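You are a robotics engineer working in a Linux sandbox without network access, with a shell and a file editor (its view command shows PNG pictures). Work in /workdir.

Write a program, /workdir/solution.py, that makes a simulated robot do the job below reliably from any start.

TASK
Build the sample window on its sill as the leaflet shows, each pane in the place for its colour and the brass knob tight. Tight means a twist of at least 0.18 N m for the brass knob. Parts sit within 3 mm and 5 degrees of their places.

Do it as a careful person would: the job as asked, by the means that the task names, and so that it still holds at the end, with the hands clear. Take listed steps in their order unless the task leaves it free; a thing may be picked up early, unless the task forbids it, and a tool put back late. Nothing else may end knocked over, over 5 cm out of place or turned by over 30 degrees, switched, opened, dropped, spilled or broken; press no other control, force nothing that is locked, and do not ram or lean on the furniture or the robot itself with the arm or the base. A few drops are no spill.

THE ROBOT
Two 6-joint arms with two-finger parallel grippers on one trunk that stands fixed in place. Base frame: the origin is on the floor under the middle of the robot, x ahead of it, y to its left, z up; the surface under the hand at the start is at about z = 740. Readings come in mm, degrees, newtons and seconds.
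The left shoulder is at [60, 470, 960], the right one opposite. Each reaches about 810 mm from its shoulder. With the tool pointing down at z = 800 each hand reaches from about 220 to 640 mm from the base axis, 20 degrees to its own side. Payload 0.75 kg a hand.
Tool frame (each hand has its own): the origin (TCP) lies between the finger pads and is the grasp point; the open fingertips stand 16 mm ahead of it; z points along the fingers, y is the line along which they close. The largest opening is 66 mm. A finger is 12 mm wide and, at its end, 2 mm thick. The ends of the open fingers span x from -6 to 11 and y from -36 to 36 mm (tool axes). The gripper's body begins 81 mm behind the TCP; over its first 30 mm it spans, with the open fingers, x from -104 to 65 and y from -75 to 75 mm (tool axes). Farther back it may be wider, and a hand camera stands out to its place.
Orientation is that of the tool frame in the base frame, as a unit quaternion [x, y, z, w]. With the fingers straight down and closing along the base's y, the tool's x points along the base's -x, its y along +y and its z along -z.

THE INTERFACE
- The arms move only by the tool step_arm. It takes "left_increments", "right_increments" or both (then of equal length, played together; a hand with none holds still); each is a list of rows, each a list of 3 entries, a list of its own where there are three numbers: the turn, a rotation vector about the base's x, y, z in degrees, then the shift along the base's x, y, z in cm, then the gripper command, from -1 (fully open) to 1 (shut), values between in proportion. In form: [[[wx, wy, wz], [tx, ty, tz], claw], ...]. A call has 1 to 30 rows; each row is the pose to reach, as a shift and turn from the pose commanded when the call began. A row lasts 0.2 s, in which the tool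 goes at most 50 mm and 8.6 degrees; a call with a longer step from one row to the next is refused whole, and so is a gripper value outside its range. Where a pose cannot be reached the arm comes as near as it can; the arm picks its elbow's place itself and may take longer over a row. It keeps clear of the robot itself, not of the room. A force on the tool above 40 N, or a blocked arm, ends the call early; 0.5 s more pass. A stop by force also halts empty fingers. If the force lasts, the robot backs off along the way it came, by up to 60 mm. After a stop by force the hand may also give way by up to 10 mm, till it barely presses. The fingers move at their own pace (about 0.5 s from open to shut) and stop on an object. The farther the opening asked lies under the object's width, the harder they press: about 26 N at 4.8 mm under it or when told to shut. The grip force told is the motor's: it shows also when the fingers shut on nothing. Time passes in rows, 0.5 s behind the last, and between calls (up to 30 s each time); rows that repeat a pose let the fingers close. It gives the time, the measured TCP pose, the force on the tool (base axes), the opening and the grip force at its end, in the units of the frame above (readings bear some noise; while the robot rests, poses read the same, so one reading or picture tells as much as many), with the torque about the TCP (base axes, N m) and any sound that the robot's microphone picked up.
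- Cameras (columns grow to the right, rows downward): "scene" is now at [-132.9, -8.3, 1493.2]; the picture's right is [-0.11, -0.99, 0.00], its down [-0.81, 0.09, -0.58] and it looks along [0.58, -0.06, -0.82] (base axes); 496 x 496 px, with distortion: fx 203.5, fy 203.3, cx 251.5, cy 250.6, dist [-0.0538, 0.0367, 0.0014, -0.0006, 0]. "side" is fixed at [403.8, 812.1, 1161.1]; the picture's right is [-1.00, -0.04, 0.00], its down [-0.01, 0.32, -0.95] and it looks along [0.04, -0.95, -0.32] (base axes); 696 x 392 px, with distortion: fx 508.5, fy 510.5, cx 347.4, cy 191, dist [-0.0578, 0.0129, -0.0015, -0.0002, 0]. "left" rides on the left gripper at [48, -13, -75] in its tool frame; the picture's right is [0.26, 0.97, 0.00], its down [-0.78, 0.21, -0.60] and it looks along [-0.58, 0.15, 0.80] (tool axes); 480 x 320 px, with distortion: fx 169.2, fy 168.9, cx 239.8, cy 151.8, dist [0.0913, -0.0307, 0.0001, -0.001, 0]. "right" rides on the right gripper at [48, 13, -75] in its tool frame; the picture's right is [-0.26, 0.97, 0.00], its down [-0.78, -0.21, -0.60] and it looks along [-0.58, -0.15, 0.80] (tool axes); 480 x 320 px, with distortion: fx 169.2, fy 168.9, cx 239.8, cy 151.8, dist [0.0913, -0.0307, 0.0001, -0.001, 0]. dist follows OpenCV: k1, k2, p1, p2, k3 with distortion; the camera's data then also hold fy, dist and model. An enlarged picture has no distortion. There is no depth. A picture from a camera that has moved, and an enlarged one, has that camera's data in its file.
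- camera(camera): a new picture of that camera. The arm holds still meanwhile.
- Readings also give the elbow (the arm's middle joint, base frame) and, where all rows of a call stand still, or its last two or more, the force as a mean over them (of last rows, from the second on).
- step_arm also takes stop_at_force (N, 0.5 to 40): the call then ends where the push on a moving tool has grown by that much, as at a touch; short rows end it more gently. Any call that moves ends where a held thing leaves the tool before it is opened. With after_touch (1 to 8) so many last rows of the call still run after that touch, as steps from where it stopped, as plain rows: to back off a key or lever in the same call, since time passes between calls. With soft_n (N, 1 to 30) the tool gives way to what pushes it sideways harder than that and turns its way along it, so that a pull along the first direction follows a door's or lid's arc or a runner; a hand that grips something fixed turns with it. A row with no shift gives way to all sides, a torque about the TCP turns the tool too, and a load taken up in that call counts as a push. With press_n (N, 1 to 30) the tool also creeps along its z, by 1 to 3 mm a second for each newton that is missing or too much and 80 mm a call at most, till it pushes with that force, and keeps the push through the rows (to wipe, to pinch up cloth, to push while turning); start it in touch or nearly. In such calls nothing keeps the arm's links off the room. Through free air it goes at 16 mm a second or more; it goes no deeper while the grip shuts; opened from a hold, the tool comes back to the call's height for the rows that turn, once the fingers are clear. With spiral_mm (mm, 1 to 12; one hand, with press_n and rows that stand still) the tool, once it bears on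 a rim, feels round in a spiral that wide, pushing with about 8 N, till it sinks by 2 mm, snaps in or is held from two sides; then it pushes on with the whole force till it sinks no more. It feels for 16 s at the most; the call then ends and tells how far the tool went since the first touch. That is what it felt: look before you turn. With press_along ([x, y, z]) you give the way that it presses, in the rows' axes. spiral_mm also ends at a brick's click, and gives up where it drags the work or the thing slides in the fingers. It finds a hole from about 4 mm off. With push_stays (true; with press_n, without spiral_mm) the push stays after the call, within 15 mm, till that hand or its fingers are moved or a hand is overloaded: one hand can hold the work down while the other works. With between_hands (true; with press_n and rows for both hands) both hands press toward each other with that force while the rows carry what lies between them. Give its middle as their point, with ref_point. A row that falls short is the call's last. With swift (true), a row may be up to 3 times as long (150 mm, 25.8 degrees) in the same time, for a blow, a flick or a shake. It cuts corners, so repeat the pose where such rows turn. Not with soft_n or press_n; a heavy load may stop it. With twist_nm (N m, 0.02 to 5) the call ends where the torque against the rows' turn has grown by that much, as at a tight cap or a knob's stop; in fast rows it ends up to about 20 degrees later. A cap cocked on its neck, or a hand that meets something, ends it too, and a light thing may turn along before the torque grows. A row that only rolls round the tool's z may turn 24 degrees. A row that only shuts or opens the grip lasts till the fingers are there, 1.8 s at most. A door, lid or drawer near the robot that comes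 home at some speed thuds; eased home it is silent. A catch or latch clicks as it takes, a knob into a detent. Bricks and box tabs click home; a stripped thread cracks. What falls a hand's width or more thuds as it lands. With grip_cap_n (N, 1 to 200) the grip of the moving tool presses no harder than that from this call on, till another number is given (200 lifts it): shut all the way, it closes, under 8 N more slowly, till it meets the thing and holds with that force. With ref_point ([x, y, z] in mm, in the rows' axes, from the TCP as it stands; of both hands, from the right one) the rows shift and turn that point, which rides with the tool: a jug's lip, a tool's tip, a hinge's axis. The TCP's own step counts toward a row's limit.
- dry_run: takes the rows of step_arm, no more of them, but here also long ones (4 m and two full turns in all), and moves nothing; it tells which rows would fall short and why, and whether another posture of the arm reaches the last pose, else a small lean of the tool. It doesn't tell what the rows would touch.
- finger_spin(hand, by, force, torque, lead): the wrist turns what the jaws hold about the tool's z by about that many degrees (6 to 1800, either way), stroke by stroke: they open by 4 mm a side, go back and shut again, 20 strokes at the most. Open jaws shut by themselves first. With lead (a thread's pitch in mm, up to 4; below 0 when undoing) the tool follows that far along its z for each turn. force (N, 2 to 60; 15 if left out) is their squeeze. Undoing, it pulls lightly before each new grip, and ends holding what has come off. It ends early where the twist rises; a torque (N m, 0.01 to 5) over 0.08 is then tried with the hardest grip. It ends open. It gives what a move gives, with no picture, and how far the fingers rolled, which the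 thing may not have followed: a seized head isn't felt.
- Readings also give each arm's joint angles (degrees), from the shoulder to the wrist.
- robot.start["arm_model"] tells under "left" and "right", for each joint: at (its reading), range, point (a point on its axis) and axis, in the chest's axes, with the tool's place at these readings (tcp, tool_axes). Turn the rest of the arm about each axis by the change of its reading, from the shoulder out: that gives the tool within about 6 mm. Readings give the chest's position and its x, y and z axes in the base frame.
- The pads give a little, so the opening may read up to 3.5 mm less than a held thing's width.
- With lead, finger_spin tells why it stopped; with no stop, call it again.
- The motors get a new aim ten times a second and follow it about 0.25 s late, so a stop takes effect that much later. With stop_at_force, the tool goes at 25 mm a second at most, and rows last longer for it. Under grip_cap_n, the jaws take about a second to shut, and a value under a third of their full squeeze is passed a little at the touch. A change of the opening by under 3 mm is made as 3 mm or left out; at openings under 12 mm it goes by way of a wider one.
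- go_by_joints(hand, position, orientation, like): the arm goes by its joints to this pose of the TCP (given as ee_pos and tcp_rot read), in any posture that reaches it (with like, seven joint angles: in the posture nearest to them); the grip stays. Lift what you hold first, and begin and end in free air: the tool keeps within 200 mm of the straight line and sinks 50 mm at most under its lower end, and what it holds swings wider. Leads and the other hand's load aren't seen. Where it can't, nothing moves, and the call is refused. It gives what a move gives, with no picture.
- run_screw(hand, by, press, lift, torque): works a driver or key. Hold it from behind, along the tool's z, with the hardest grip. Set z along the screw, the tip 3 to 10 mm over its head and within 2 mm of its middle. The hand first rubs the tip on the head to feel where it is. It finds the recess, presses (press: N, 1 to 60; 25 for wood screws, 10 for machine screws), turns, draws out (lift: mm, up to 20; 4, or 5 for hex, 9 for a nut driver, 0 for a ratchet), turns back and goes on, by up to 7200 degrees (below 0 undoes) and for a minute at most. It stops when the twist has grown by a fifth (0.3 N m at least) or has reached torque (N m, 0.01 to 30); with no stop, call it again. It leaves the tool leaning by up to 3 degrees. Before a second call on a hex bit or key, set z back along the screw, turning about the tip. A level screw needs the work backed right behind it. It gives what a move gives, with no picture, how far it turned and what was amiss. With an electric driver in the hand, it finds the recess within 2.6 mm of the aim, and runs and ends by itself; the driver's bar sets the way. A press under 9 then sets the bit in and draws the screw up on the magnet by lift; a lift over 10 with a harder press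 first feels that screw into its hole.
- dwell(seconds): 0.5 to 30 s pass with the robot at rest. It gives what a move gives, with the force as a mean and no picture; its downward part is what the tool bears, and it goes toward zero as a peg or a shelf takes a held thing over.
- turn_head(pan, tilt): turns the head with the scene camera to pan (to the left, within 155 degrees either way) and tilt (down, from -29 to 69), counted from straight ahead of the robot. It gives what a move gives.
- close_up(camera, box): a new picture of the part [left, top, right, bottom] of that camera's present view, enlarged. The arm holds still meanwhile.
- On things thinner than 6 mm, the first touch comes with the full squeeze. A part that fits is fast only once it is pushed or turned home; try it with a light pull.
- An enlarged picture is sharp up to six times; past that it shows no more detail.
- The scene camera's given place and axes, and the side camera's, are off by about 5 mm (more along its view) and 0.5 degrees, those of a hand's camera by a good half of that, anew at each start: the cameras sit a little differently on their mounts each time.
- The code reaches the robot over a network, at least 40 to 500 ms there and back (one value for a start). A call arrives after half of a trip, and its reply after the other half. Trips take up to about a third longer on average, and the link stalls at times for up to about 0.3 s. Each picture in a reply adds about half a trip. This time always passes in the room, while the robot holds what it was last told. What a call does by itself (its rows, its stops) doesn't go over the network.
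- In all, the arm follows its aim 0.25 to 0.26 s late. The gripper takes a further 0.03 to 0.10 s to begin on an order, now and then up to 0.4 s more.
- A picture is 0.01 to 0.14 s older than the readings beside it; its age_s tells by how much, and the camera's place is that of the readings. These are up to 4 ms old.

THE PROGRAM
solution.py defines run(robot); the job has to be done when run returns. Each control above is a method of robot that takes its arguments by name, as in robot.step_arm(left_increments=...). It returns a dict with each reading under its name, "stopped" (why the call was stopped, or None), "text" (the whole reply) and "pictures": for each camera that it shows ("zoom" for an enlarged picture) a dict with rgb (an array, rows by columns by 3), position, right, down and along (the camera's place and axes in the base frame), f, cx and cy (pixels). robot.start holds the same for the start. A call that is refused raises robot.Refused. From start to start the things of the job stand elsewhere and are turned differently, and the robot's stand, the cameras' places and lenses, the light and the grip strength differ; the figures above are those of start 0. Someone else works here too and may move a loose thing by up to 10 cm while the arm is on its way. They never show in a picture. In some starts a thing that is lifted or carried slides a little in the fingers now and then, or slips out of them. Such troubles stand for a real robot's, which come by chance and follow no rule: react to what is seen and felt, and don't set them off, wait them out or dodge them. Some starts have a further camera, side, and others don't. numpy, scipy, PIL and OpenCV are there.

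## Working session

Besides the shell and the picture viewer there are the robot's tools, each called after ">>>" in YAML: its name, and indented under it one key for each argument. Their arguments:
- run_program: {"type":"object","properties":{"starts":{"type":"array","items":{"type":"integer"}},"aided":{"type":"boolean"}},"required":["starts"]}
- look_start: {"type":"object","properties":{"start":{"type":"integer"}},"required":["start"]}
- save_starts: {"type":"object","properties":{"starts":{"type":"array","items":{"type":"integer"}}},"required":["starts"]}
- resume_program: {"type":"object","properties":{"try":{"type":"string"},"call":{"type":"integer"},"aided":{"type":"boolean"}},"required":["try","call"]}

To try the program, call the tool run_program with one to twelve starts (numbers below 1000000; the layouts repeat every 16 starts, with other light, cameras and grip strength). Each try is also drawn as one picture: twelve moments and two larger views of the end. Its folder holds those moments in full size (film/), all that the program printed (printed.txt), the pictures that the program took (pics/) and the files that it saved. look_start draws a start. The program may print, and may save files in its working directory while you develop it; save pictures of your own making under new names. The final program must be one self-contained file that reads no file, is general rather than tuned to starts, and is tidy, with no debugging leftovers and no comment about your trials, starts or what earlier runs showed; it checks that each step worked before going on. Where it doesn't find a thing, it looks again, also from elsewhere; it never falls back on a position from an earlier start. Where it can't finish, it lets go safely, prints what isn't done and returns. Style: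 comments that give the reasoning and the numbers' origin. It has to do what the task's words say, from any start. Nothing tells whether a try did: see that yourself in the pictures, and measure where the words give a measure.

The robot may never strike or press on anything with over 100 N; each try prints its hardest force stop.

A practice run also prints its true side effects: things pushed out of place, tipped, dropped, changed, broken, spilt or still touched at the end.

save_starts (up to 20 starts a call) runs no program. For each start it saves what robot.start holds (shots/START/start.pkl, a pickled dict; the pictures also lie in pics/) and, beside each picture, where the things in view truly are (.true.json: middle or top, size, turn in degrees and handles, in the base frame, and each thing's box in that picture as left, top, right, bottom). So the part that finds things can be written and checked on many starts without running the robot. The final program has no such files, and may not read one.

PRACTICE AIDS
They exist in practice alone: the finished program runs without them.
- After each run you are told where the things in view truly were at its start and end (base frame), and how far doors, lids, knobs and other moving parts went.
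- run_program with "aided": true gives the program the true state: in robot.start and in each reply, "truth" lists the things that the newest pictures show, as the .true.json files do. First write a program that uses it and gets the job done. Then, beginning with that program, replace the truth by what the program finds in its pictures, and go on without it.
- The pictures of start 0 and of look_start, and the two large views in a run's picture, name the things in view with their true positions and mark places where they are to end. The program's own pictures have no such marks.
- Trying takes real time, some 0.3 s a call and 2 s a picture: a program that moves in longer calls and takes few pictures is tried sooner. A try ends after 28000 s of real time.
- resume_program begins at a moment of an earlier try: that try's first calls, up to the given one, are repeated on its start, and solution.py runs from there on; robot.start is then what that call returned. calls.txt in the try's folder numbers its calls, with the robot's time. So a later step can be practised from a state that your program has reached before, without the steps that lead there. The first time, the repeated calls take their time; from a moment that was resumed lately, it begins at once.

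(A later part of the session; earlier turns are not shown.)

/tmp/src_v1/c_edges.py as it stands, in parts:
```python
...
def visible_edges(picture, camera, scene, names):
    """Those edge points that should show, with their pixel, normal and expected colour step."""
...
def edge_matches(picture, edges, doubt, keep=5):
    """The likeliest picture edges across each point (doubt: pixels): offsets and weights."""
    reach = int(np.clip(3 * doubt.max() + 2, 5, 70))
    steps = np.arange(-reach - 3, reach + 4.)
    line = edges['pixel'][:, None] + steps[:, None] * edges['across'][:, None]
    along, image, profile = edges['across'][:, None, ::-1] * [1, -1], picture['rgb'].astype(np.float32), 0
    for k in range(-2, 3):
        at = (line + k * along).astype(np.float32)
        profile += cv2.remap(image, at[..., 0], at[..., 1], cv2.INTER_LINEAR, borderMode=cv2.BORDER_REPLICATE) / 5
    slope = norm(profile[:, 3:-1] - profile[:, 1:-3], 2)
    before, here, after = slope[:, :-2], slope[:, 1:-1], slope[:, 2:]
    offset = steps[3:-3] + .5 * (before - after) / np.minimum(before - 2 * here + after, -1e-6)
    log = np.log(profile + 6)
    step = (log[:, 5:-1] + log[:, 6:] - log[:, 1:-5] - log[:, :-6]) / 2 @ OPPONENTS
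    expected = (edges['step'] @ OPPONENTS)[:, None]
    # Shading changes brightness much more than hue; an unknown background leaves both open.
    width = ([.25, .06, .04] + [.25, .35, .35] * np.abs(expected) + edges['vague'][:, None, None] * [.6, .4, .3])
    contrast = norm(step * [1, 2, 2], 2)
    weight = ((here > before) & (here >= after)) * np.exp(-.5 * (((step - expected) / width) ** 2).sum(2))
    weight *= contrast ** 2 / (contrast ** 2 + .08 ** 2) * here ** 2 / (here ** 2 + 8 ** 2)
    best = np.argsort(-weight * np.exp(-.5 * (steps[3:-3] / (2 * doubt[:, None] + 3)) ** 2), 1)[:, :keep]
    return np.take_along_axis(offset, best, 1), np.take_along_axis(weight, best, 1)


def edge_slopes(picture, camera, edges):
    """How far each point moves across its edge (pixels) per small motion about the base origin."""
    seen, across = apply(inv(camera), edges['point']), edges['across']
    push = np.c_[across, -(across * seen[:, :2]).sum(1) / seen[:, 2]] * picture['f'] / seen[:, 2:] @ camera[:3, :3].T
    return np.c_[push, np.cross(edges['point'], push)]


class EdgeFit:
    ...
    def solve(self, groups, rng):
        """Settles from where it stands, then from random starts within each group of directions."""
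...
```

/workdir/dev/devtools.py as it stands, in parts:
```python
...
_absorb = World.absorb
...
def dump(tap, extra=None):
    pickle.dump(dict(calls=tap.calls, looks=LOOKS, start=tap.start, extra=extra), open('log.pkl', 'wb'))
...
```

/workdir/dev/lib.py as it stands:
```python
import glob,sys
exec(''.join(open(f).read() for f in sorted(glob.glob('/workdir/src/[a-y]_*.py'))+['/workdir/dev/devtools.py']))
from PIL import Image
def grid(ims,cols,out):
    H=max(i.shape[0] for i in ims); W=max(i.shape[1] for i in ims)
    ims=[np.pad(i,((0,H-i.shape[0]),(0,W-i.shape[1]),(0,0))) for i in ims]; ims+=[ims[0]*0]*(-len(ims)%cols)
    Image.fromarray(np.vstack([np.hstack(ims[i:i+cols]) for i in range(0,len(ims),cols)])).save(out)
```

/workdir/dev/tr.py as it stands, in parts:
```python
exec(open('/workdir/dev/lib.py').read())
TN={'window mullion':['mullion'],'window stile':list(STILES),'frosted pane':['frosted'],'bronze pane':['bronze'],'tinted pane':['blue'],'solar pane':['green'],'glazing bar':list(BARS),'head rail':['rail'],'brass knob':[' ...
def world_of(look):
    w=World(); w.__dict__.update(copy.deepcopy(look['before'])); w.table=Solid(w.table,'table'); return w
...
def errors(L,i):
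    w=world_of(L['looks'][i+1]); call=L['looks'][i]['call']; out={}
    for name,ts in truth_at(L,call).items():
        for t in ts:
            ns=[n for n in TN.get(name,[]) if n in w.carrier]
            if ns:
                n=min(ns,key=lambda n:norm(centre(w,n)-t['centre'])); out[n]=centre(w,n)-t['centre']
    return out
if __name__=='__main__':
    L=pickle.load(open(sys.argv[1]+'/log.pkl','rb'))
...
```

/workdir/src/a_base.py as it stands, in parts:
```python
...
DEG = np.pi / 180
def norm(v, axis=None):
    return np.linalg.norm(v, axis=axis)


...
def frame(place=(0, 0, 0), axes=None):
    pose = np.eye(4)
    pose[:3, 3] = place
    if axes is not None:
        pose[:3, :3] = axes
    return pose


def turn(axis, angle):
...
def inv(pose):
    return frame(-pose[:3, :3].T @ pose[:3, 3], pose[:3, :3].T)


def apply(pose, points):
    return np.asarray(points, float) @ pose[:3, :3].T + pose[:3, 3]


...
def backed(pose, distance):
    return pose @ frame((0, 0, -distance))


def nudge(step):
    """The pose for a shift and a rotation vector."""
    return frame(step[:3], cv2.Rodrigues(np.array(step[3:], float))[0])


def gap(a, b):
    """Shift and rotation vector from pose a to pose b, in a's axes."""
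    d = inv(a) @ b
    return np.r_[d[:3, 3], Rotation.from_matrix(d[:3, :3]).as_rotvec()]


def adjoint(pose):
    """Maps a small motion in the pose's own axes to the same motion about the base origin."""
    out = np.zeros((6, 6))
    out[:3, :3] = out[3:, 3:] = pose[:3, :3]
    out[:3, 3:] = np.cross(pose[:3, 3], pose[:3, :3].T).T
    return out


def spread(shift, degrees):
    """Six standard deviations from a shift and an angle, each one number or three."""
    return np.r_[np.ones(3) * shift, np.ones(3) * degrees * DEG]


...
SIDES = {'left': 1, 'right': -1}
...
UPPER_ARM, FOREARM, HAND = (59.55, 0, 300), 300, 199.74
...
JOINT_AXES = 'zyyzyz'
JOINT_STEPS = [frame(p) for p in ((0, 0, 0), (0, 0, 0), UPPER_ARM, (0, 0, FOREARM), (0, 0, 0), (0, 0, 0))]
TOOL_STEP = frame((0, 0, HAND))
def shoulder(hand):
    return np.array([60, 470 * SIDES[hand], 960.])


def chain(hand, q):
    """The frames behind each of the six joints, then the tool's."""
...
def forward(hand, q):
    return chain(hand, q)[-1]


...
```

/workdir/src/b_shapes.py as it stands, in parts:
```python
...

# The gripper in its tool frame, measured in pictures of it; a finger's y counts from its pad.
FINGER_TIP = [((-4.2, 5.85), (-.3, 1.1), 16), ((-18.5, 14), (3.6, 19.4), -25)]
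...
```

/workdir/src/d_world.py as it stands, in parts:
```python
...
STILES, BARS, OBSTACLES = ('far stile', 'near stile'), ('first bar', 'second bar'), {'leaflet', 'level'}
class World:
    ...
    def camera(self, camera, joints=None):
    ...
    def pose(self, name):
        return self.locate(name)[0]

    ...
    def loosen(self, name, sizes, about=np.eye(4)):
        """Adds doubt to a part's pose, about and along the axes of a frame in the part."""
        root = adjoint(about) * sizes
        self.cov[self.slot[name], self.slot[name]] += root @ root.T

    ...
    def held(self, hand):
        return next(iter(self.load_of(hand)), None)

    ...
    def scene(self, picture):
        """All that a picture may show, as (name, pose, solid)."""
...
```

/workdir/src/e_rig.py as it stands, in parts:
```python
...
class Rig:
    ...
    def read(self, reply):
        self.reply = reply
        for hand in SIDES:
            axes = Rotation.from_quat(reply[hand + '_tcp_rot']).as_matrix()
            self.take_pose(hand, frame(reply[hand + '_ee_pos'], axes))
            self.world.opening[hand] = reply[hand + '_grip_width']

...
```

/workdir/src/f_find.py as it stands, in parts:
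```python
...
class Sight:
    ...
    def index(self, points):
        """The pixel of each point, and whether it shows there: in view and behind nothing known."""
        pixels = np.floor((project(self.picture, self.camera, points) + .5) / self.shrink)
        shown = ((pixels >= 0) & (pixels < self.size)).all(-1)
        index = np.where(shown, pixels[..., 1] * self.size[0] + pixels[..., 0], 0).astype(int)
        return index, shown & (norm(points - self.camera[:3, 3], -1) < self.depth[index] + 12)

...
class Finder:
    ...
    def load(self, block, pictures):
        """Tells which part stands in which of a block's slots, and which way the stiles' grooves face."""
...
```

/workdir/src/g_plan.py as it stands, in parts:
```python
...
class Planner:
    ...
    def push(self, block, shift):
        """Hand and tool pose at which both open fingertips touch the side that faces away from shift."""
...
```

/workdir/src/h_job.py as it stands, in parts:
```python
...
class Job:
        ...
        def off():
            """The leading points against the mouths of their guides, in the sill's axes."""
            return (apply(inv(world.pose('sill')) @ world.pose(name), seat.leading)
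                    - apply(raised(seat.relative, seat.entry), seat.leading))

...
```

View /tmp/a.png

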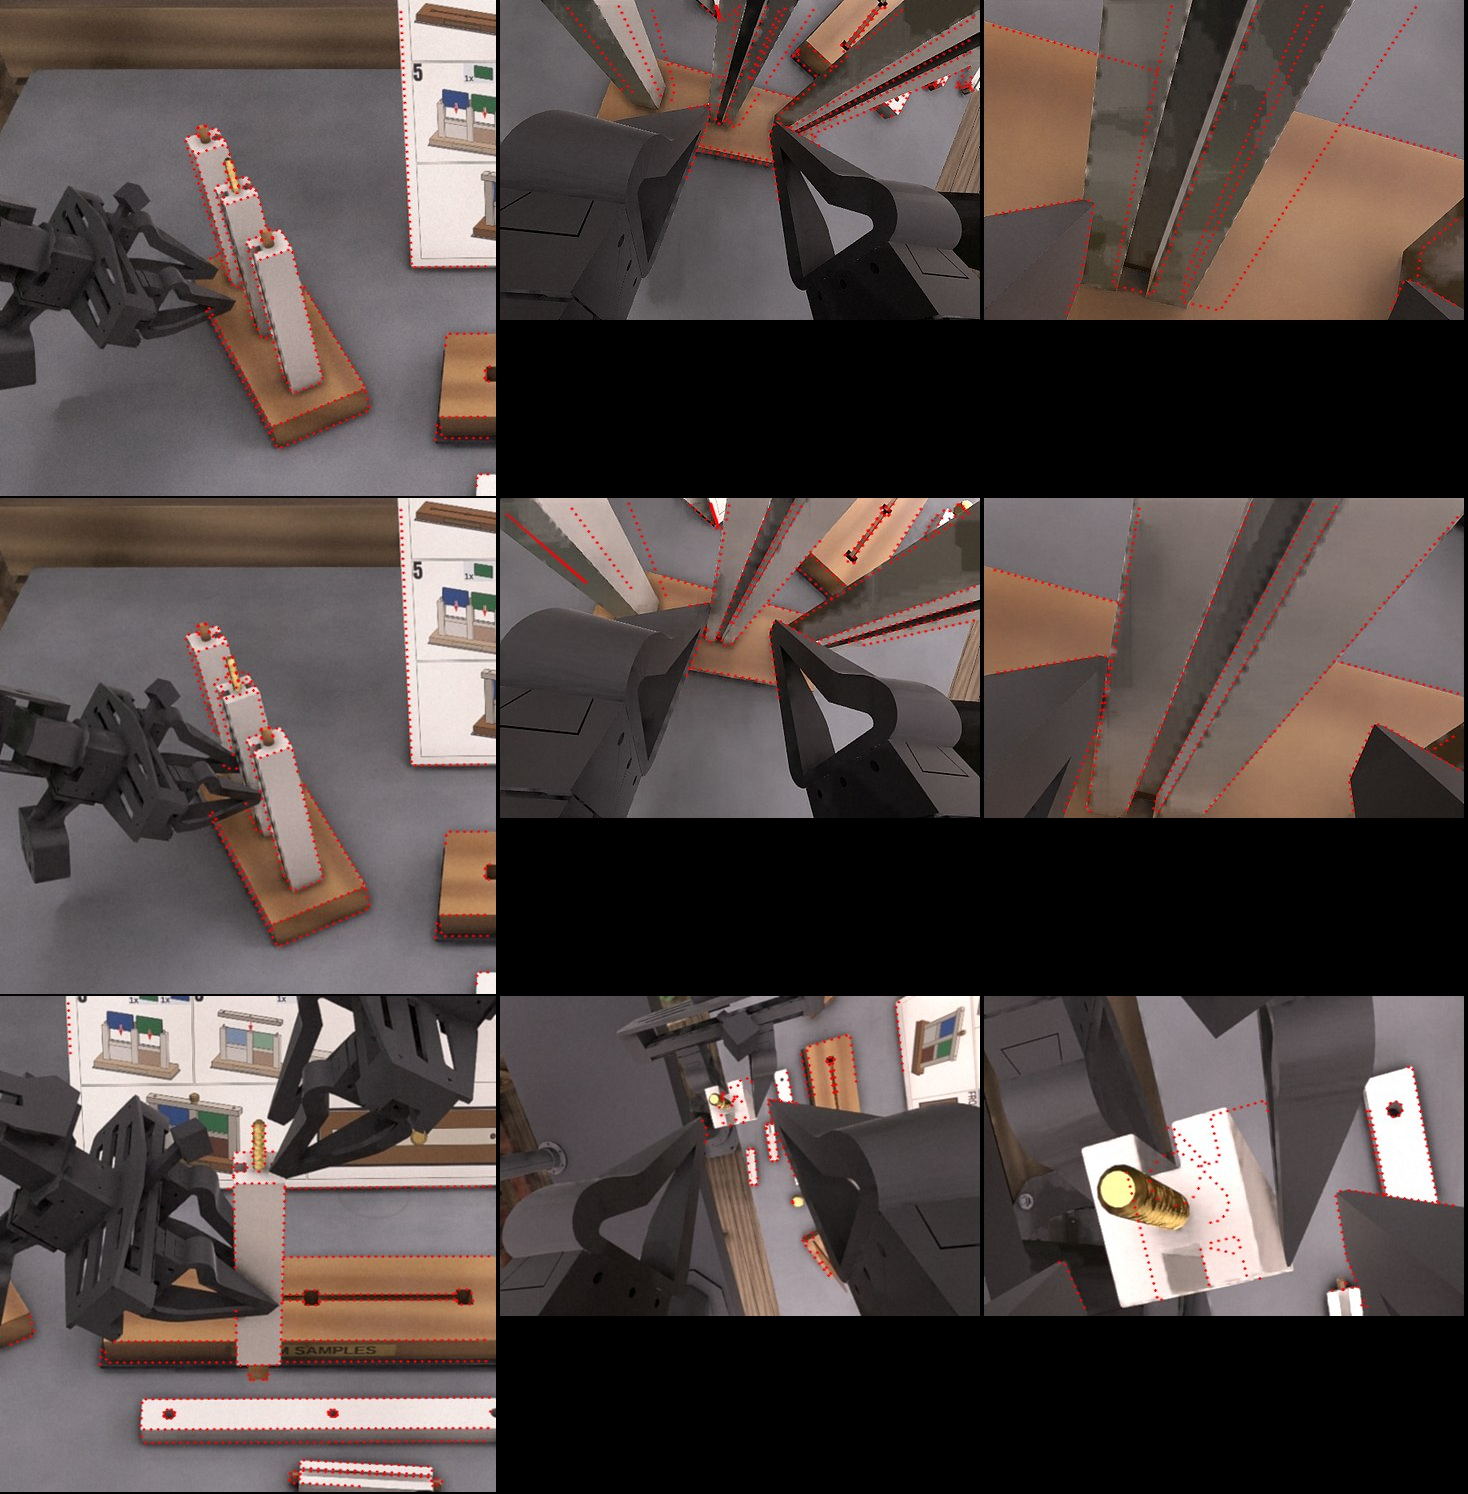

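```bash
cd /workdir && cat > /tmp/q.py <<'E'
__name__='x'
exec(open('/workdir/dev/tr.py').read())
L=pickle.load(open(sys.argv[1]+'/log.pkl','rb'))
for i in map(int,sys.argv[2:]):
    w=world_of(L['looks'][i]); sd=np.sqrt(np.diag(w.cov))
    print('--- before look',i)
    for k in ['scene']+[(h,e) for h in SIDES for e in ('base','zero','flex','mount')]:
        u=spread(1,1) if k=='scene' or k[1] in('base','mount') else DEG
        print('  %-18s'%str(k),w.errors[k]/u,sd[w.slot[k]]/u)
E
python3 /tmp/q.py runs/025_start35 10 28 37 -1; grep -v '^$' runs/025_start35/printed.txt | grep 'look 9 \|look 10 '
```

```text
--- before look 10
  scene              [-2.06 -7.12 -1.67 -0.46  0.05 -0.12] [2.34 1.58 0.92 0.08 0.13 0.15]
  ('left', 'base')   [-4.03  0.96  0.44 -0.24 -0.28  0.21] [3.54 3.35 3.43 0.45 0.48 0.48]
  ('left', 'zero')   [ 1.85 -1.88  0.71 -1.22  0.65 -1.32] [0.89 0.89 0.9  0.61 0.78 0.91]
  ('left', 'flex')   [ 0.    0.07 -0.03  0.01 -0.    0.  ] [0.4 0.4 0.4 0.4 0.4 0.4]
  ('left', 'mount')  [-2.39  2.86 -0.39 -0.22 -0.04  0.05] [0.73 0.72 0.9  0.37 0.37 0.29]
  ('right', 'base')  [-0.42  1.61  2.17 -0.04  0.04  0.  ] [3.47 3.3  3.35 0.45 0.48 0.48]
  ('right', 'zero')  [0.02 0.28 0.56 0.66 1.52 1.83] [0.87 0.87 0.85 0.59 0.76 0.85]
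  ('right', 'flex')  [ 0.   -0.01 -0.02  0.   -0.    0.  ] [0.4 0.4 0.4 0.4 0.4 0.4]
  ('right', 'mount') [ 1.19  2.71  3.49 -0.02 -0.05  0.14] [0.71 0.68 0.89 0.36 0.36 0.28]
--- before look 28
  scene              [-2.6  -6.22 -1.89 -0.4   0.1  -0.21] [1.93 1.18 0.66 0.06 0.12 0.13]
  ('left', 'base')   [-4.25  0.67  0.33 -0.22 -0.29  0.2 ] [3.52 3.33 3.42 0.45 0.48 0.48]
  ('left', 'zero')   [ 1.81 -2.    0.82 -1.23  0.63 -1.42] [0.89 0.88 0.89 0.6  0.77 0.91]
  ('left', 'flex')   [ 0.    0.07 -0.04  0.01 -0.    0.  ] [0.4 0.4 0.4 0.4 0.4 0.4]
  ('left', 'mount')  [-2.42  2.85 -0.38 -0.23 -0.02  0.05] [0.73 0.72 0.9  0.37 0.37 0.29]
  ('right', 'base')  [-1.72  2.27 -1.05  0.36  0.71  0.05] [2.04 1.94 1.66 0.16 0.32 0.48]
  ('right', 'zero')  [ 0.46  0.22 -1.15  0.    2.75  2.78] [0.55 0.48 0.31 0.14 0.22 0.36]
  ('right', 'flex')  [ 0.    0.11  0.19 -0.14  0.   -0.  ] [0.4  0.36 0.39 0.4  0.4  0.4 ]
  ('right', 'mount') [ 1.68  2.16  3.65 -0.32 -0.43  0.21] [0.33 0.23 0.32 0.13 0.19 0.12]
--- before look 37
  scene              [-4.81 -6.79 -1.03 -0.39  0.25 -0.07] [1.76 1.13 0.63 0.06 0.11 0.12]
  ('left', 'base')   [-12.8    4.76   6.25   0.73   1.28   0.14] [1.91 1.49 1.55 0.14 0.19 0.47]
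  ('left', 'zero')   [ 1.24 -0.83 -0.15 -2.44 -0.48 -0.5 ] [0.51 0.38 0.3  0.14 0.2  0.28]
  ('left', 'flex')   [ 0.    0.63 -0.15  0.04  0.1   0.  ] [0.4  0.31 0.38 0.4  0.39 0.4 ]
  ('left', 'mount')  [-3.5   2.68 -0.56 -0.31  0.54  0.07] [0.3  0.28 0.47 0.13 0.16 0.17]
  ('right', 'base')  [-1.88  2.99 -1.49  0.36  0.75  0.04] [2.03 1.9  1.65 0.16 0.32 0.48]
  ('right', 'zero')  [ 0.33  0.17 -1.22  0.01  2.86  2.84] [0.54 0.48 0.31 0.14 0.22 0.35]
  ('right', 'flex')  [ 0.    0.1   0.21 -0.15  0.   -0.  ] [0.4  0.36 0.39 0.4  0.4  0.4 ]
  ('right', 'mount') [ 1.71  2.11  3.64 -0.35 -0.45  0.21] [0.33 0.23 0.32 0.13 0.19 0.12]
--- before look -1
  scene              [-3.73 -5.11 -1.34 -0.29  0.17 -0.13] [1.61 0.98 0.58 0.05 0.1  0.12]
  ('left', 'base')   [-16.44   8.28   5.24   0.36   0.96   0.09] [1.75 1.24 0.75 0.09 0.1  0.47]
  ('left', 'zero')   [ 0.85  0.1  -1.24 -2.1  -0.55 -1.23] [0.5  0.28 0.22 0.07 0.06 0.16]
  ('left', 'flex')   [ 0.    0.16 -0.05  0.34  0.57  0.  ] [0.4  0.24 0.31 0.32 0.35 0.4 ]
  ('left', 'mount')  [-3.23  2.74 -1.38 -0.39  0.35  0.18] [0.17 0.12 0.26 0.04 0.09 0.11]
  ('right', 'base')  [-0.16  2.38  1.01  0.17  0.56  0.04] [1.27 1.2  0.44 0.06 0.07 0.47]
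  ('right', 'zero')  [ 0.34  0.12 -0.14  0.54  1.95  2.68] [0.49 0.14 0.12 0.04 0.03 0.08]
  ('right', 'flex')  [ 0.    0.04  0.43 -1.63  0.55  0.  ] [0.4  0.11 0.19 0.24 0.28 0.4 ]
  ('right', 'mount') [ 1.25  2.44  1.91 -0.44 -0.14  0.05] [0.08 0.06 0.12 0.02 0.05 0.06]
  look 9 (#12) 0.2s l r blue 10 0.95, bronze 21 0.67, far stile 33 0.79, first bar 25 0.78, frosted 7 0.95, green 3 0.31, knob 6 0.50, left 35 0.94, mullion 32 0.68, near stile 24 0.82, pane block 11 0.89, post block 40 0.86, rail 36 0.70, right 35 0.93, second bar 45 0.75, sill 50 0.86
  look 10 (#18) 0.5s s r r bronze 3 0.62, first bar 209 0.88, green 5 0.45, knob 36 0.57, pane block 23 0.53, rail 388 0.85, right 91 0.78, second bar 118 0.91, sill 212 0.70
```

```bash
cd /workdir && cat > /tmp/q.py <<'E'
__name__='x'
exec(open('/workdir/dev/tr.py').read())
L=pickle.load(open('runs/025_start35/log.pkl','rb'))
for t in L['calls'][9][2]['truth'][:14]: print(t)
for s in (32,33,34,35):
    L=pickle.load(open('runs/025_start%d/log.pkl'%s,'rb')); w=world_of(L['looks'][-1])
    print(s,{k:np.round(v,1).tolist() for k,v in errors(L,9).items() if k=='sill'})
    for k in ['scene']+[(h,e) for h in SIDES for e in ('base','zero','flex','mount')]:
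        u=spread(1,1) if k=='scene' or k[1] in('base','mount') else DEG
        print('  %-18s'%str(k),w.errors[k]/u)
print(L['start']['arm_model']['left'])
E
python3 /tmp/q.py
```

```text
{'name': 'window stile', 'centre': [644.0, 289.0, 837.0], 'size': [26.0, 24.0, 183.0], 'yaw': -60.0, 'tilt': 0, 'foot_top_z': [746.0, 929.0]}
{'name': 'window mullion', 'centre': [583.0, 254.0, 845.0], 'size': [26.0, 24.0, 199.0], 'yaw': -60.0, 'tilt': 0, 'foot_top_z': [746.0, 945.0]}
{'name': 'window stile', 'centre': [523.0, 219.0, 837.0], 'size': [26.0, 24.0, 183.0], 'yaw': 120.0, 'tilt': 0, 'foot_top_z': [746.0, 929.0]}
{'name': 'frosted pane', 'centre': [533.0, -392.0, 781.0], 'size': [111.0, 5.0, 72.0], 'yaw': -66.0, 'tilt': 0, 'foot_top_z': [745.0, 817.0]}
{'name': 'bronze pane', 'centre': [442.0, -434.0, 781.0], 'size': [111.0, 5.0, 72.0], 'yaw': -66.0, 'tilt': 0, 'foot_top_z': [745.0, 817.0]}
{'name': 'tinted pane', 'centre': [579.0, -372.0, 781.0], 'size': [111.0, 5.0, 72.0], 'yaw': -66.0, 'tilt': 0, 'foot_top_z': [745.0, 817.0]}
{'name': 'solar pane', 'centre': [488.0, -413.0, 781.0], 'size': [111.0, 5.0, 72.0], 'yaw': -66.0, 'tilt': 0, 'foot_top_z': [745.0, 817.0]}
{'name': 'glazing bar', 'centre': [299.0, -149.0, 748.0], 'size': [111.0, 20.0, 16.0], 'yaw': -97.0, 'tilt': 0, 'foot_top_z': [740.0, 756.0]}
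{'name': 'glazing bar', 'centre': [365.0, -93.0, 748.0], 'size': [111.0, 20.0, 16.0], 'yaw': -94.0, 'tilt': 0, 'foot_top_z': [740.0, 756.0]}
{'name': 'head rail', 'centre': [418.0, -72.0, 749.0], 'size': [290.0, 28.0, 18.0], 'yaw': -90.0, 'tilt': 0, 'foot_top_z': [740.0, 758.0]}
{'name': 'brass knob', 'centre': [400.0, -264.0, 752.0], 'size': [28.0, 28.0, 24.0], 'yaw': -63.0, 'tilt': 0, 'foot_top_z': [740.0, 763.0]}
{'name': 'pane block', 'centre': [511.0, -403.0, 750.0], 'size': [130.0, 200.0, 20.0], 'yaw': -66.0, 'tilt': 0, 'foot_top_z': [740.0, 760.0]}
32 {}
  scene              [-3.22 -4.71 -3.32 -0.23  0.09 -0.14]
  ('left', 'base')   [-13.33   4.12   4.01  -0.04   0.46   0.03]
  ('left', 'zero')   [ 0.26  0.79 -0.46 -1.32 -1.16 -0.6 ]
  ('left', 'flex')   [ 0.    0.4   0.31 -0.15  0.9  -0.  ]
  ('left', 'mount')  [-0.91  4.18  0.78 -0.3  -0.08 -0.33]
  ('right', 'base')  [-6.03  4.24  3.97 -0.09  0.65  0.03]
  ('right', 'zero')  [ 0.29 -0.28  0.1  -1.9   0.6   0.29]
  ('right', 'flex')  [ 0.    0.03 -0.22 -0.27 -0.62 -0.  ]
  ('right', 'mount') [-3.69  2.64  3.05  0.14  1.11 -1.55]
33 {}
  scene              [ 0.86 -9.18 -3.54 -0.71 -0.04  0.  ]
  ('left', 'base')   [ 0.51  0.49  2.64 -0.16  0.04  0.08]
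  ('left', 'zero')   [ 0.75  0.73 -0.14 -1.    1.31 -1.47]
  ('left', 'flex')   [ 0.   -0.03  0.01  0.01 -0.   -0.  ]
  ('left', 'mount')  [ 0.09  1.83  1.37 -0.   -0.02 -0.  ]
  ('right', 'base')  [ 1.48 -1.3  -4.43  0.17  0.62 -0.03]
  ('right', 'zero')  [-0.25 -0.37 -0.67 -0.16  2.87  0.4 ]
  ('right', 'flex')  [ 0.    0.21 -0.07 -0.04 -0.01  0.  ]
  ('right', 'mount') [ 2.18  3.23  1.5  -0.08 -0.06  0.3 ]
34 {}
  scene              [-4.98 -5.82  4.5  -0.59  0.32 -0.27]
  ('left', 'base')   [-1.62  4.04  3.03  0.12  0.43 -0.14]
  ('left', 'zero')   [-1.22 -0.43  0.57  3.67 -0.84 -0.12]
  ('left', 'flex')   [ 0.   -0.37  0.42  0.37  0.64 -0.  ]
  ('left', 'mount')  [-1.15  2.    2.11 -0.31  0.04 -0.3 ]
  ('right', 'base')  [ 3.17  7.48  2.66 -0.02  0.78 -0.05]
  ('right', 'zero')  [-0.46 -0.59  0.17  1.07  2.25  2.99]
  ('right', 'flex')  [ 0.   -0.13  0.53 -0.01  0.64 -0.  ]
  ('right', 'mount') [-1.44  2.14  2.93 -0.37  0.51 -0.4 ]
35 {}
  scene              [-3.73 -5.11 -1.34 -0.29  0.17 -0.13]
  ('left', 'base')   [-16.44   8.28   5.24   0.36   0.96   0.09]
  ('left', 'zero')   [ 0.85  0.1  -1.24 -2.1  -0.55 -1.23]
  ('left', 'flex')   [ 0.    0.16 -0.05  0.34  0.57  0.  ]
  ('left', 'mount')  [-3.23  2.74 -1.38 -0.39  0.35  0.18]
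  ('right', 'base')  [-0.16  2.38  1.01  0.17  0.56  0.04]
  ('right', 'zero')  [ 0.34  0.12 -0.14  0.54  1.95  2.68]
  ('right', 'flex')  [ 0.    0.04  0.43 -1.63  0.55  0.  ]
  ('right', 'mount') [ 1.25  2.44  1.91 -0.44 -0.14  0.05]
{'at': [54.79, 31.27, 0.0, 50.65, 0.01, 98.98, 54.66], 'range': [[-175.0, 175.0], [-104.0, 70.0], [0.0, 0.0], [2.0, 178.0], [-175.0, 175.0], [-105.0, 126.0], [-175.0, 175.0]], 'point': [[60.0, 470.0, -48.1], [60.0, 470.0, 0.0], [60.0, 470.0, 0.0], [179.1, 301.2, 225.5], [293.3, 139.4, 253.6], [350.4, 58.5, 267.7], [349.5, 59.9, 163.0]], 'axis': [[0.0, 0.0, -1.0], [0.817, 0.5766, 0.0], [0.0, 0.0, 0.0], [0.817, 0.5766, 0.0], [-0.5709, 0.8089, -0.1407], [0.817, 0.5766, -0.0001], [0.0091, -0.0127, 0.9999]], 'slides': [False, False, False, False, False, False, False], 'tcp': [348.7, 61.1, 68.0], 'tool_axes': [[-1.0, 0.0014, 0.0083], [0.0015, 0.9999, 0.0127], [-0.0083, 0.0127, -0.9999]]}
```

```bash
cd /workdir && cat > dev/bundle.py <<'E'
__name__,main='x',__name__
exec(open('/workdir/dev/tr.py').read())
def extract(d):
    L=pickle.load(open(d+'/log.pkl','rb')); out=[]; seen=set(); refs={}; epoch={}
    for i,lk in enumerate(L['looks']):
        if lk['call'] in seen or i<9: continue
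        seen.add(lk['call']); w=world_of(lk); cams={p['camera'] for p in lk['pictures']}
        for h in cams-{'scene'}: w.cov[w.slot[h,'play'],w.slot[h,'play']]+=np.eye(6)*(.5*DEG)**2
        for n in w.carrier:
            if w.carrier[n] in SIDES: w.loosen(n,spread(1,1))
            elif n not in OBSTACLES: w.loosen(n,spread(.7,.3))
        sh=_absorb(w,lk['pictures'])
        static=[n for n in w.carrier if w.carrier[n] not in SIDES and n not in OBSTACLES and sh.get(n,(0,0))[1]>.55]
        for c in cams:
            H={}
            for p in lk['pictures']:
                if p['camera']!=c: continue
                C=w.camera(c,p['joints'])[0]; sc=w.scene(p); e=visible_edges(p,C,sc,set(static))
                if not len(e['point']): continue
                own=np.array([n for n,_,_ in sc])[e['piece']]; push=edge_slopes(p,C,e); _,line,count=np.unique(e['line'],return_inverse=True,return_counts=True)
                noise=np.hypot(.6,.15*norm(push[:,:3],1)); off,wt=edge_matches(p,e,noise*0)
                t=wt*np.exp(-.5*(off/noise[:,None])**2); t/=t.sum(1,keepdims=True)+.03; g=count[line]**-.5/noise**2
                for n in set(own):
                    m=own==n; a=H.setdefault(str(n),[0,0]); a[0]=a[0]+(push[m].T*g[m]*t[m].sum(1))@push[m]; a[1]=a[1]+push[m].T@(g[m]*(t[m]*off[m]).sum(1))
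                q=p['joints'].get(c)
            obs=[]
            for n,(A,b) in H.items():
                P=w.pose(n); k=(n,epoch.get(n,0))
                if k in refs and norm(gap(refs[k],P)/spread(1,1))>15: epoch[n]=k[1]+1; k=(n,k[1]+1)
                refs.setdefault(k,P); obs.append((k,P,A,b))
            if obs: out.append(dict(i=i,call=lk['call'],cam=c,q=q,C=C,obs=obs,held=w.held(c) if c in SIDES else None))
    pickle.dump(dict(out=out,refs=refs,mount=w.mount,scene=w.scene_camera,calls=[(k,{x:r.get(x) for x in ('left_joint angles','right_joint angles')}) for k,a,r in L['calls']]),open(d+'/bundle.pkl','wb')); print(d,len(out),len(refs))
if main=='__main__':
    for d in sys.argv[1:]: extract(d)
E
(OMP_NUM_THREADS=1 python3 dev/bundle.py runs/025_start35 &  OMP_NUM_THREADS=1 python3 dev/bundle.py runs/025_start32 runs/025_start34; wait)
```

```text
runs/025_start35 266 31
runs/025_start32 237 31
runs/025_start34 153 20
```

```bash
cd /workdir && cat > dev/bfit.py <<'E'
exec(open('/workdir/dev/lib.py').read())
# kinematic model with many candidate terms; everything linearised at iterated estimates
def levers(frames,point):
    axes=np.array([f[:3,'xyz'.index(a)] for f,a in zip(frames,JOINT_AXES)]); piv=np.array([f[:3,3] for f in frames[:6]])
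    return np.cross(axes,point-piv)[:,2]
def torques(hand,q):
    fr=chain(hand,q); t=np.zeros(6)
    for k,m,p in ((1,.6,(30,0,170)),(2,.6,(0,0,150)),(5,.8,(-8,0,90))): t[:k+1]+=m*levers(fr,apply(fr[k],p))[:k+1]
    return t/500
TERMS={'base':spread(4,.5),'zero':np.full(6,1.5*DEG),'flex':np.full(6,.4*DEG),'mount':spread(3,.4),
 'gain':np.full(6,.01),'sin':np.full(6,.5*DEG),'cos':np.full(6,.5*DEG),'lash':np.full(6,.3*DEG),'torq':np.full(6,.5*DEG),'dir':np.full(6,.2*DEG),
 **{'link%d'%k:spread(1.5,.3) for k in range(1,6)},'sagxy':np.full(6,.5*DEG)}
def cam(hand,o,e,mount):
    q=o['q']; g=lambda k:e.get(k,np.zeros(6))
    dq=g('zero')+g('flex')*o['lev']+g('gain')*(q-o['q0'])+g('sin')*np.sin(q)+g('cos')*np.cos(q)+g('lash')*np.tanh(o['tq']/.004)+g('torq')*o['tq']+g('dir')*o['dir']+e.get('play',0)
    pose=frame(shoulder(hand))@nudge(g('base'))
    for k,(step,ax,a) in enumerate(zip(JOINT_STEPS,JOINT_AXES,q+dq)):
        pose=pose@step
        if 'link%d'%k in e: pose=pose@nudge(e['link%d'%k])
        pose=pose@turn(ax,a)
    return pose@TOOL_STEP@mount@nudge(g('mount'))
def tw(A,B):
    D=A@inv(B); return np.r_[D[:3,3],Rotation.from_matrix(D[:3,:3]).as_rotvec()]
def fit(B,terms,play=.08,show=False,size={}):
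    keys=['scene']+[(h,t) for h in SIDES for t in terms]+list(B['refs']); sl={k:slice(6*i,6*i+6) for i,k in enumerate(keys)}
    sd=np.concatenate([spread(4,.5) if k=='scene' else size.get(k[1],TERMS[k[1]]) if k[0] in SIDES else spread(30,5) for k in keys]); x=np.zeros(len(sd))
    for it in range(3):
        A=np.diag(sd**-2.); b=-x/sd**2; cost=((x/sd)**2).sum(); logdet=0; plays=[]
        for o in B['out']:
            h=o['cam']; J=np.zeros((6,len(x)))
            if h=='scene': C=B['scene']@nudge(x[sl['scene']]); J[:,sl['scene']]=adjoint(C); M=np.zeros((6,6))
            else:
                e={t:x[sl[h,t]] for t in terms}; C=cam(h,o,e,B['mount'][h])
                if it==0:
                    o['J']={t:np.array([tw(cam(h,o,{**e,t:e.get(t,0)+d},B['mount'][h]),C)*1e4 for d in np.eye(6)*1e-4]).T for t in [*terms,'play'] if t not in o.get('J',{})}|o.get('J',{})
                for t in terms: J[:,sl[h,t]]=o['J'][t]
                M=o['J']['play']*play*DEG
            R=[];r=[];Ms=[]
            for k,P,H,g in o['obs']:
                Pk=B['refs'][k]@nudge(x[sl[k]]); Jp=-J.copy(); Jp[:,sl[k]]+=adjoint(Pk)
                ad=adjoint(P); H2=ad.T@H@ad; g2=ad.T@g; u=spread(1,1); ev,V=np.linalg.eigh(H2*u*u[:,None]); keep=ev>1e-3; ev,V=ev[keep],V[:,keep]
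                m=V.T@(g2*u)/ev; wgt=(1/ev+.15**2)**-.5
                W=(V.T/u*wgt[:,None])@np.linalg.inv(ad)
                now=tw(o['C']@inv(C)@Pk,P)
                R.append(W@Jp); r.append(m*wgt-W@now); Ms.append(-W@M)
            R,r,Ms=np.vstack(R),np.concatenate(r),np.vstack(Ms); S=np.eye(len(r))+Ms@Ms.T; Si=np.linalg.inv(S)
            c=r@Si@r; rob=1/(1+c/(3*len(r))) if it else 1
            A+=rob*R.T@Si@R; b+=rob*R.T@Si@r; cost+=3*len(r)*np.log1p(c/(3*len(r))); logdet+=np.linalg.slogdet(S)[1]
            if h!='scene':
                Mw=Ms*.6/play; pl=M*.6/play@np.linalg.solve(np.eye(6)+Mw.T@Mw,Mw.T@r); T=forward(h,o['q']); d=adjoint(inv(T))@pl
                plays.append((o['i'],h=='left',*d/spread(1,1),c/len(r)))
        x=x+np.linalg.solve(A,b)
    ev=cost+logdet+np.linalg.slogdet(A*sd*sd[:,None])[1]; P=np.array(plays); s=np.sqrt(np.diag(np.linalg.inv(A)))
    if show:
        for k in keys:
            if k[0] in SIDES:
                u=spread(1,1) if k[1] in('base','mount') or 'link' in k[1] else .01 if k[1]=='gain' else DEG
                print('   %-18s'%str(k),x[sl[k]]/u,s[sl[k]]/u)
    return ev,P
def load(d):
    B=pickle.load(open(d+'/bundle.pkl','rb'))
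    for h in SIDES:
        os_=[o for o in B['out'] if o['cam']==h]; q0=np.mean([o['q'] for o in os_],0); sg=-SIDES[h]
        Q=np.array([np.delete(r[h+'_joint angles'],2)*[sg,1,1,sg,1,sg] if r.get(h+'_joint angles') is not None else [np.nan]*6 for k,r in B['calls']])
        for o in os_:
            fr=chain(h,o['q']); o['lev']=levers(fr,backed(fr[6],HAND/2)[:3,3])/500; o['tq']=torques(h,o['q']); o['q0']=q0
            past=Q[:o['call']]; past=past[~np.isnan(past[:,0])]; s=past[0].copy()
            for p in past: s=np.clip(s,p-.3,p+.3)
            o['dir']=(past[-1]-s)/.3
    return B
if __name__=='__main__':
  for d in sys.argv[1:]:
    B=load(d); base=['base','zero','flex','mount']; e0=None
    for name,terms,play in [('now',base,.08),('play.16',base,.16),('play.3',base,.3)]+[(t,base+[t],.08) for t in ('gain','lash','torq','dir')]+[('sincos',base+['sin','cos'],.08),('links',base+['link%d'%k for k in range(1,6)],.08)]:
        ev,P=fit(B,terms,play); e0=e0 or ev
        print(d[-2:],'%-8s %7.0f'%(name,ev-e0),'rms',np.sqrt((P[:,2:8]**2).mean(0)),'max',np.abs(P[:,2:5]).max(0),flush=True)
E
(OMP_NUM_THREADS=1 python3 dev/bfit.py runs/025_start35 >/tmp/o1 &  OMP_NUM_THREADS=1 python3 dev/bfit.py runs/025_start32 runs/025_start34 >/tmp/o2; wait); cat /tmp/o1 /tmp/o2
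```

```text
35 now            0 rms [0.41 0.48 0.62 0.15 0.1  0.15] max [1.38 2.81 2.84]
35 play.16      515 rms [0.45 0.5  0.63 0.15 0.1  0.15] max [1.48 2.72 2.88]
35 play.3      1112 rms [0.52 0.57 0.65 0.15 0.11 0.15] max [1.56 2.86 2.73]
35 gain          52 rms [0.38 0.48 0.63 0.14 0.1  0.15] max [1.27 2.99 2.79]
35 lash          16 rms [0.42 0.49 0.62 0.15 0.1  0.14] max [1.46 2.91 2.78]
35 torq          -1 rms [0.41 0.48 0.62 0.15 0.1  0.14] max [1.38 2.86 2.83]
35 dir           47 rms [0.41 0.47 0.62 0.15 0.1  0.14] max [1.4  2.71 2.82]
35 sincos        69 rms [0.39 0.47 0.63 0.14 0.1  0.14] max [1.08 2.95 2.88]
35 links        -16 rms [0.37 0.48 0.63 0.14 0.1  0.14] max [1.55 2.98 3.22]
32 now            0 rms [0.34 0.44 0.64 0.12 0.1  0.12] max [0.92 2.46 5.1 ]
32 play.16      542 rms [0.37 0.46 0.63 0.12 0.1  0.12] max [0.95 2.42 5.09]
32 play.3      1155 rms [0.4  0.48 0.64 0.12 0.1  0.13] max [1.1  2.37 5.13]
32 gain          11 rms [0.32 0.43 0.63 0.11 0.1  0.11] max [0.87 2.46 5.26]
32 lash           2 rms [0.34 0.44 0.63 0.12 0.1  0.11] max [0.91 2.42 5.07]
32 torq          -1 rms [0.34 0.44 0.63 0.12 0.1  0.12] max [0.91 2.46 5.08]
32 dir           40 rms [0.33 0.43 0.64 0.12 0.1  0.11] max [0.98 2.48 5.22]
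32 sincos        58 rms [0.34 0.43 0.64 0.11 0.1  0.11] max [0.97 2.62 5.46]
32 links        164 rms [0.33 0.42 0.63 0.12 0.1  0.11] max [0.94 2.48 5.21]
34 now            0 rms [0.32 0.36 0.31 0.09 0.07 0.08] max [1.02 1.62 0.86]
34 play.16      328 rms [0.33 0.37 0.32 0.09 0.07 0.09] max [1.   1.61 0.88]
34 play.3       702 rms [0.35 0.39 0.34 0.09 0.07 0.09] max [0.96 1.63 0.94]
34 gain          42 rms [0.31 0.35 0.29 0.09 0.07 0.08] max [1.03 1.62 0.79]
34 lash          14 rms [0.31 0.35 0.31 0.09 0.07 0.08] max [1.02 1.62 0.89]
34 torq           5 rms [0.31 0.36 0.3  0.09 0.07 0.08] max [1.03 1.61 0.87]
34 dir           47 rms [0.31 0.35 0.3  0.09 0.07 0.08] max [0.94 1.52 0.94]
34 sincos        48 rms [0.31 0.35 0.29 0.09 0.07 0.08] max [1.02 1.64 0.83]
34 links         36 rms [0.32 0.31 0.29 0.09 0.07 0.08] max [0.96 1.31 0.92]
```

```bash
cd /workdir && cat > /tmp/q.py <<'E'
__name__='x'
exec(open('/workdir/dev/bfit.py').read())
for d in sys.argv[1:]:
    B=load(d); base=['base','zero','flex','mount']
    e0,P=fit(B,base,.08,True)
    for name,play,size in (('play.04',.04,{}),('play.02',.02,{}),('base8',.08,{'base':spread(8,.5)}),('base1',.08,{'base':spread(1,.5)}),('basetilt',.08,{'base':spread(4,1.2)}),('flex',.08,{'flex':np.full(6,1*DEG)})):
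        print(name,round(fit(B,base,play,size=size)[0]-e0,1))
    print(P[np.abs(P[:,2:5]).max(1)>1.5])
E
(OMP_NUM_THREADS=1 python3 /tmp/q.py runs/025_start35 >/tmp/o1 &  OMP_NUM_THREADS=1 python3 /tmp/q.py runs/025_start32 runs/025_start34 >/tmp/o2; wait); cat /tmp/o1 /tmp/o2
```

```text
   ('left', 'base')   [-8.25  1.89  1.38 -0.07 -0.22  0.06] [3.01 2.2  2.74 0.21 0.24 0.47]
   ('left', 'zero')   [ 0.54  0.18 -0.43 -2.04 -1.11 -1.07] [0.52 0.3  0.26 0.08 0.07 0.4 ]
   ('left', 'flex')   [-0.   -0.21  0.08 -0.17 -0.07 -0.  ] [0.4  0.22 0.33 0.34 0.35 0.4 ]
   ('left', 'mount')  [-3.14  0.31 -2.41 -0.15  0.37  0.24] [0.41 0.35 0.6  0.06 0.23 0.31]
   ('right', 'base')  [ 0.87 -0.23 -2.37  0.11  0.2  -0.03] [2.91 2.18 2.65 0.2  0.23 0.47]
   ('right', 'zero')  [-0.24 -0.08 -0.38  0.49  2.17  2.57] [0.52 0.18 0.13 0.03 0.03 0.39]
   ('right', 'flex')  [ 0.    0.13  0.09 -0.76 -0.17  0.  ] [0.4  0.1  0.19 0.23 0.28 0.4 ]
   ('right', 'mount') [ 0.38  0.21  1.07 -0.12 -0.16  0.1 ] [0.35 0.2  0.19 0.02 0.23 0.31]
play.04 -355.3
play.02 -507.5
base8 18.4
base1 -5.4
basetilt 5.4
flex -4.8
[[ 28.     1.    -1.3   -2.81   2.84  -0.71   0.44  -0.06   2.92]
 [ 31.     1.     0.76  -0.42  -2.48   0.17   0.11   0.16   0.8 ]
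 [134.     0.     0.54  -0.29   1.62  -0.01  -0.1    0.2    0.3 ]
 [161.     0.    -0.68   2.21   0.34   0.78   0.16   0.41   4.71]
 [187.     0.    -0.24   1.86  -0.69   0.27   0.13   0.11   1.46]]
   ('left', 'base')   [-5.51  0.57  0.42  0.08  0.09  0.01] [2.96 2.19 2.69 0.21 0.23 0.47]
   ('left', 'zero')   [ 0.09  0.2  -0.46 -1.3  -1.09 -0.75] [0.52 0.2  0.15 0.04 0.04 0.39]
   ('left', 'flex')   [ 0.    0.06  0.16 -0.3  -0.16  0.  ] [0.4  0.12 0.23 0.27 0.31 0.4 ]
   ('left', 'mount')  [-0.19  2.59 -0.46  0.02 -0.2  -0.21] [0.35 0.21 0.3  0.02 0.23 0.31]
   ('right', 'base')  [-1.27  1.25 -0.35 -0.    0.25  0.02] [2.94 2.19 2.68 0.2  0.23 0.47]
   ('right', 'zero')  [ 0.16  0.14  0.27 -1.86  0.51 -1.54] [0.52 0.23 0.18 0.05 0.05 0.39]
   ('right', 'flex')  [-0.    0.35  0.04  0.27  0.03 -0.  ] [0.4  0.14 0.25 0.29 0.33 0.4 ]
   ('right', 'mount') [-2.8   3.65  2.06  0.02  0.02 -0.06] [0.38 0.24 0.33 0.03 0.23 0.31]
play.04 -347.1
play.02 -464.7
base8 -155.9
base1 199.7
basetilt -10.5
flex 0.1
[[66.    0.    0.34 -2.46  5.1  -0.61 -0.29  0.06 11.92]]
   ('left', 'base')   [-2.99  0.64  1.25  0.35 -0.04 -0.14] [3.05 2.26 2.74 0.21 0.24 0.48]
   ('left', 'zero')   [-1.27  0.23 -0.09  3.52 -0.74 -0.31] [0.53 0.2  0.16 0.04 0.05 0.39]
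   ('left', 'flex')   [0.   0.22 0.03 0.13 0.14 0.  ] [0.4  0.13 0.23 0.32 0.32 0.4 ]
   ('left', 'mount')  [-0.14  0.22  0.71 -0.09 -0.06 -0.07] [0.37 0.27 0.35 0.03 0.23 0.31]
   ('right', 'base')  [ 0.97  1.53  0.77  0.12  0.13 -0.06] [3.08 2.26 2.79 0.21 0.24 0.48]
   ('right', 'zero')  [-0.58 -0.08 -0.1   1.07  2.04  2.06] [0.53 0.23 0.16 0.06 0.07 0.39]
   ('right', 'flex')  [-0.    0.02  0.02  0.02  0.06 -0.  ] [0.4  0.17 0.24 0.36 0.34 0.4 ]
   ('right', 'mount') [-1.21  0.96  0.57 -0.26  0.01  0.21] [0.4  0.33 0.79 0.05 0.23 0.31]
play.04 -215.6
play.02 -295.3
base8 1.5
base1 0.8
basetilt 6.1
flex 10.1
[[37.    0.   -0.55  1.62  0.45  0.27  0.08  0.14  0.59]]
```

```bash
cd /workdir && python3 - <<'E'
s=open('dev/bfit.py').read()
s=s.replace("            if h!='scene':\n                Mw","            if h!='scene':\n                k=max(o['obs'],key=lambda ob:np.trace(ob[2][:3,:3]))[0]; o['ref']=(k[0],inv(B['refs'][k]@nudge(x[sl[k]]))@C)\n                Mw")
open('dev/bfit.py','w').write(s)
E
cat > dev/mkbench.py <<'E'
__name__='x'
exec(open('/workdir/dev/bfit.py').read()); exec(open('/workdir/dev/tr.py').read().split('\n',1)[1])
out=[]
for d in sys.argv[2:]:
    B=load(d); fit(B,['base','zero','flex','mount'],.04); L=pickle.load(open(d+'/log.pkl','rb')); last=None
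    for o in B['out']:
        if o['cam']=='scene' or o['i']<10: continue
        lk=L['looks'][o['i']]; h=o['cam']
        if not any(p['camera']=='scene' for p in lk['pictures']): continue
        if last is not None and last[0]==h and np.abs(last[1]-o['q']).max()<10*DEG and o['i'] not in(28,31): continue
        last=h,o['q']; w=world_of(lk); J=lk['pictures'][-1]['joints']; w.joints=dict(J)
        if w.held(h):
            w.loosen(w.held(h),spread(1,1)); _absorb(w,lk['pictures'])
        want=w.pose(o['ref'][0])@o['ref'][1]
        for _ in range(4):
            C,S=w.camera(h); w.errors[h,'play']=w.errors[h,'play']+np.linalg.solve(S[:,w.slot[h,'play']],tw(want,C))
        out.append(dict(d=d,i=o['i'],h=h,ref=o['ref'],pictures=lk['pictures'],before={k:v.corners if k=='table' else v for k,v in vars(w).items()}))
pickle.dump(out,open(sys.argv[1],'wb')); print(len(out))
E
cat > dev/bench.py <<'E'
__name__='x'
exec(open('/workdir/dev/tr.py').read())
if len(sys.argv)>2: exec(open(sys.argv[2]).read())
rng=np.random.default_rng(0); bad=[]; n=0; errs=[]; t=time.process_time()
for c in pickle.load(open(sys.argv[1],'rb')):
    for k in range(3):
        w=world_of(c); h=c['h']; s=w.slot[h,'play']; C,S=w.camera(h); T=w.pose(h); root=np.linalg.solve(S[:,s],adjoint(T)*spread(4,1))
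        w.errors[h,'play']=w.errors[h,'play']+root@rng.normal(size=6); w.cov[s,s]+=root@root.T
        sh=_absorb(w,c['pictures']); pt=apply(inv(C)@T,(0,0,16))
        e=norm(apply(inv(w.pose(c['ref'][0]))@w.camera(h)[0],pt)-apply(c['ref'][1],pt)); n+=1; errs.append(e)
        if e>2: bad.append('%s/%d:%.0f'%(c['d'][-2:],c['i'],e))
print(sys.argv[2:],'bad %d of %d'%(len(bad),n),'median %.2f'%np.median(errs),'%.0fs'%(time.process_time()-t),' '.join(bad))
E
OMP_NUM_THREADS=1 python3 dev/mkbench.py /tmp/bench.pkl runs/025_start35 runs/025_start32 runs/025_start34
cat > /tmp/v1.py <<'E'
exec(open('/workdir/src/c_edges.py').read().replace("[.25, .06, .04] +","[.5, .06, .04] +"))
E
(OMP_NUM_THREADS=1 python3 dev/bench.py /tmp/bench.pkl >/tmp/o1 &  OMP_NUM_THREADS=1 python3 dev/bench.py /tmp/bench.pkl /tmp/v1.py >/tmp/o2; wait); cat /tmp/o1 /tmp/o2
```

```text
99
[] bad 29 of 297 median 0.73 118s 35/31:6 35/36:3 35/36:3 35/36:3 35/37:6 35/37:6 35/37:6 35/54:2 35/65:4 35/65:5 35/65:4 35/78:5 35/106:4 35/130:3 35/161:3 35/161:3 35/174:5 32/35:4 32/35:4 32/35:4 32/67:3 32/67:3 32/67:3 32/83:4 32/137:2 32/151:12 34/58:6 34/58:7 34/96:5
['/tmp/v1.py'] bad 32 of 297 median 0.76 118s 35/36:3 35/36:3 35/36:3 35/37:6 35/37:6 35/37:6 35/50:3 35/65:7 35/65:4 35/65:5 35/68:3 35/78:5 35/88:6 35/100:2 35/106:9 35/130:3 35/140:2 35/141:4 35/154:8 35/161:3 35/174:5 32/35:4 32/35:4 32/58:4 32/67:3 32/67:3 32/67:3 32/151:13 34/21:5 34/47:5 34/58:6 34/58:7
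```

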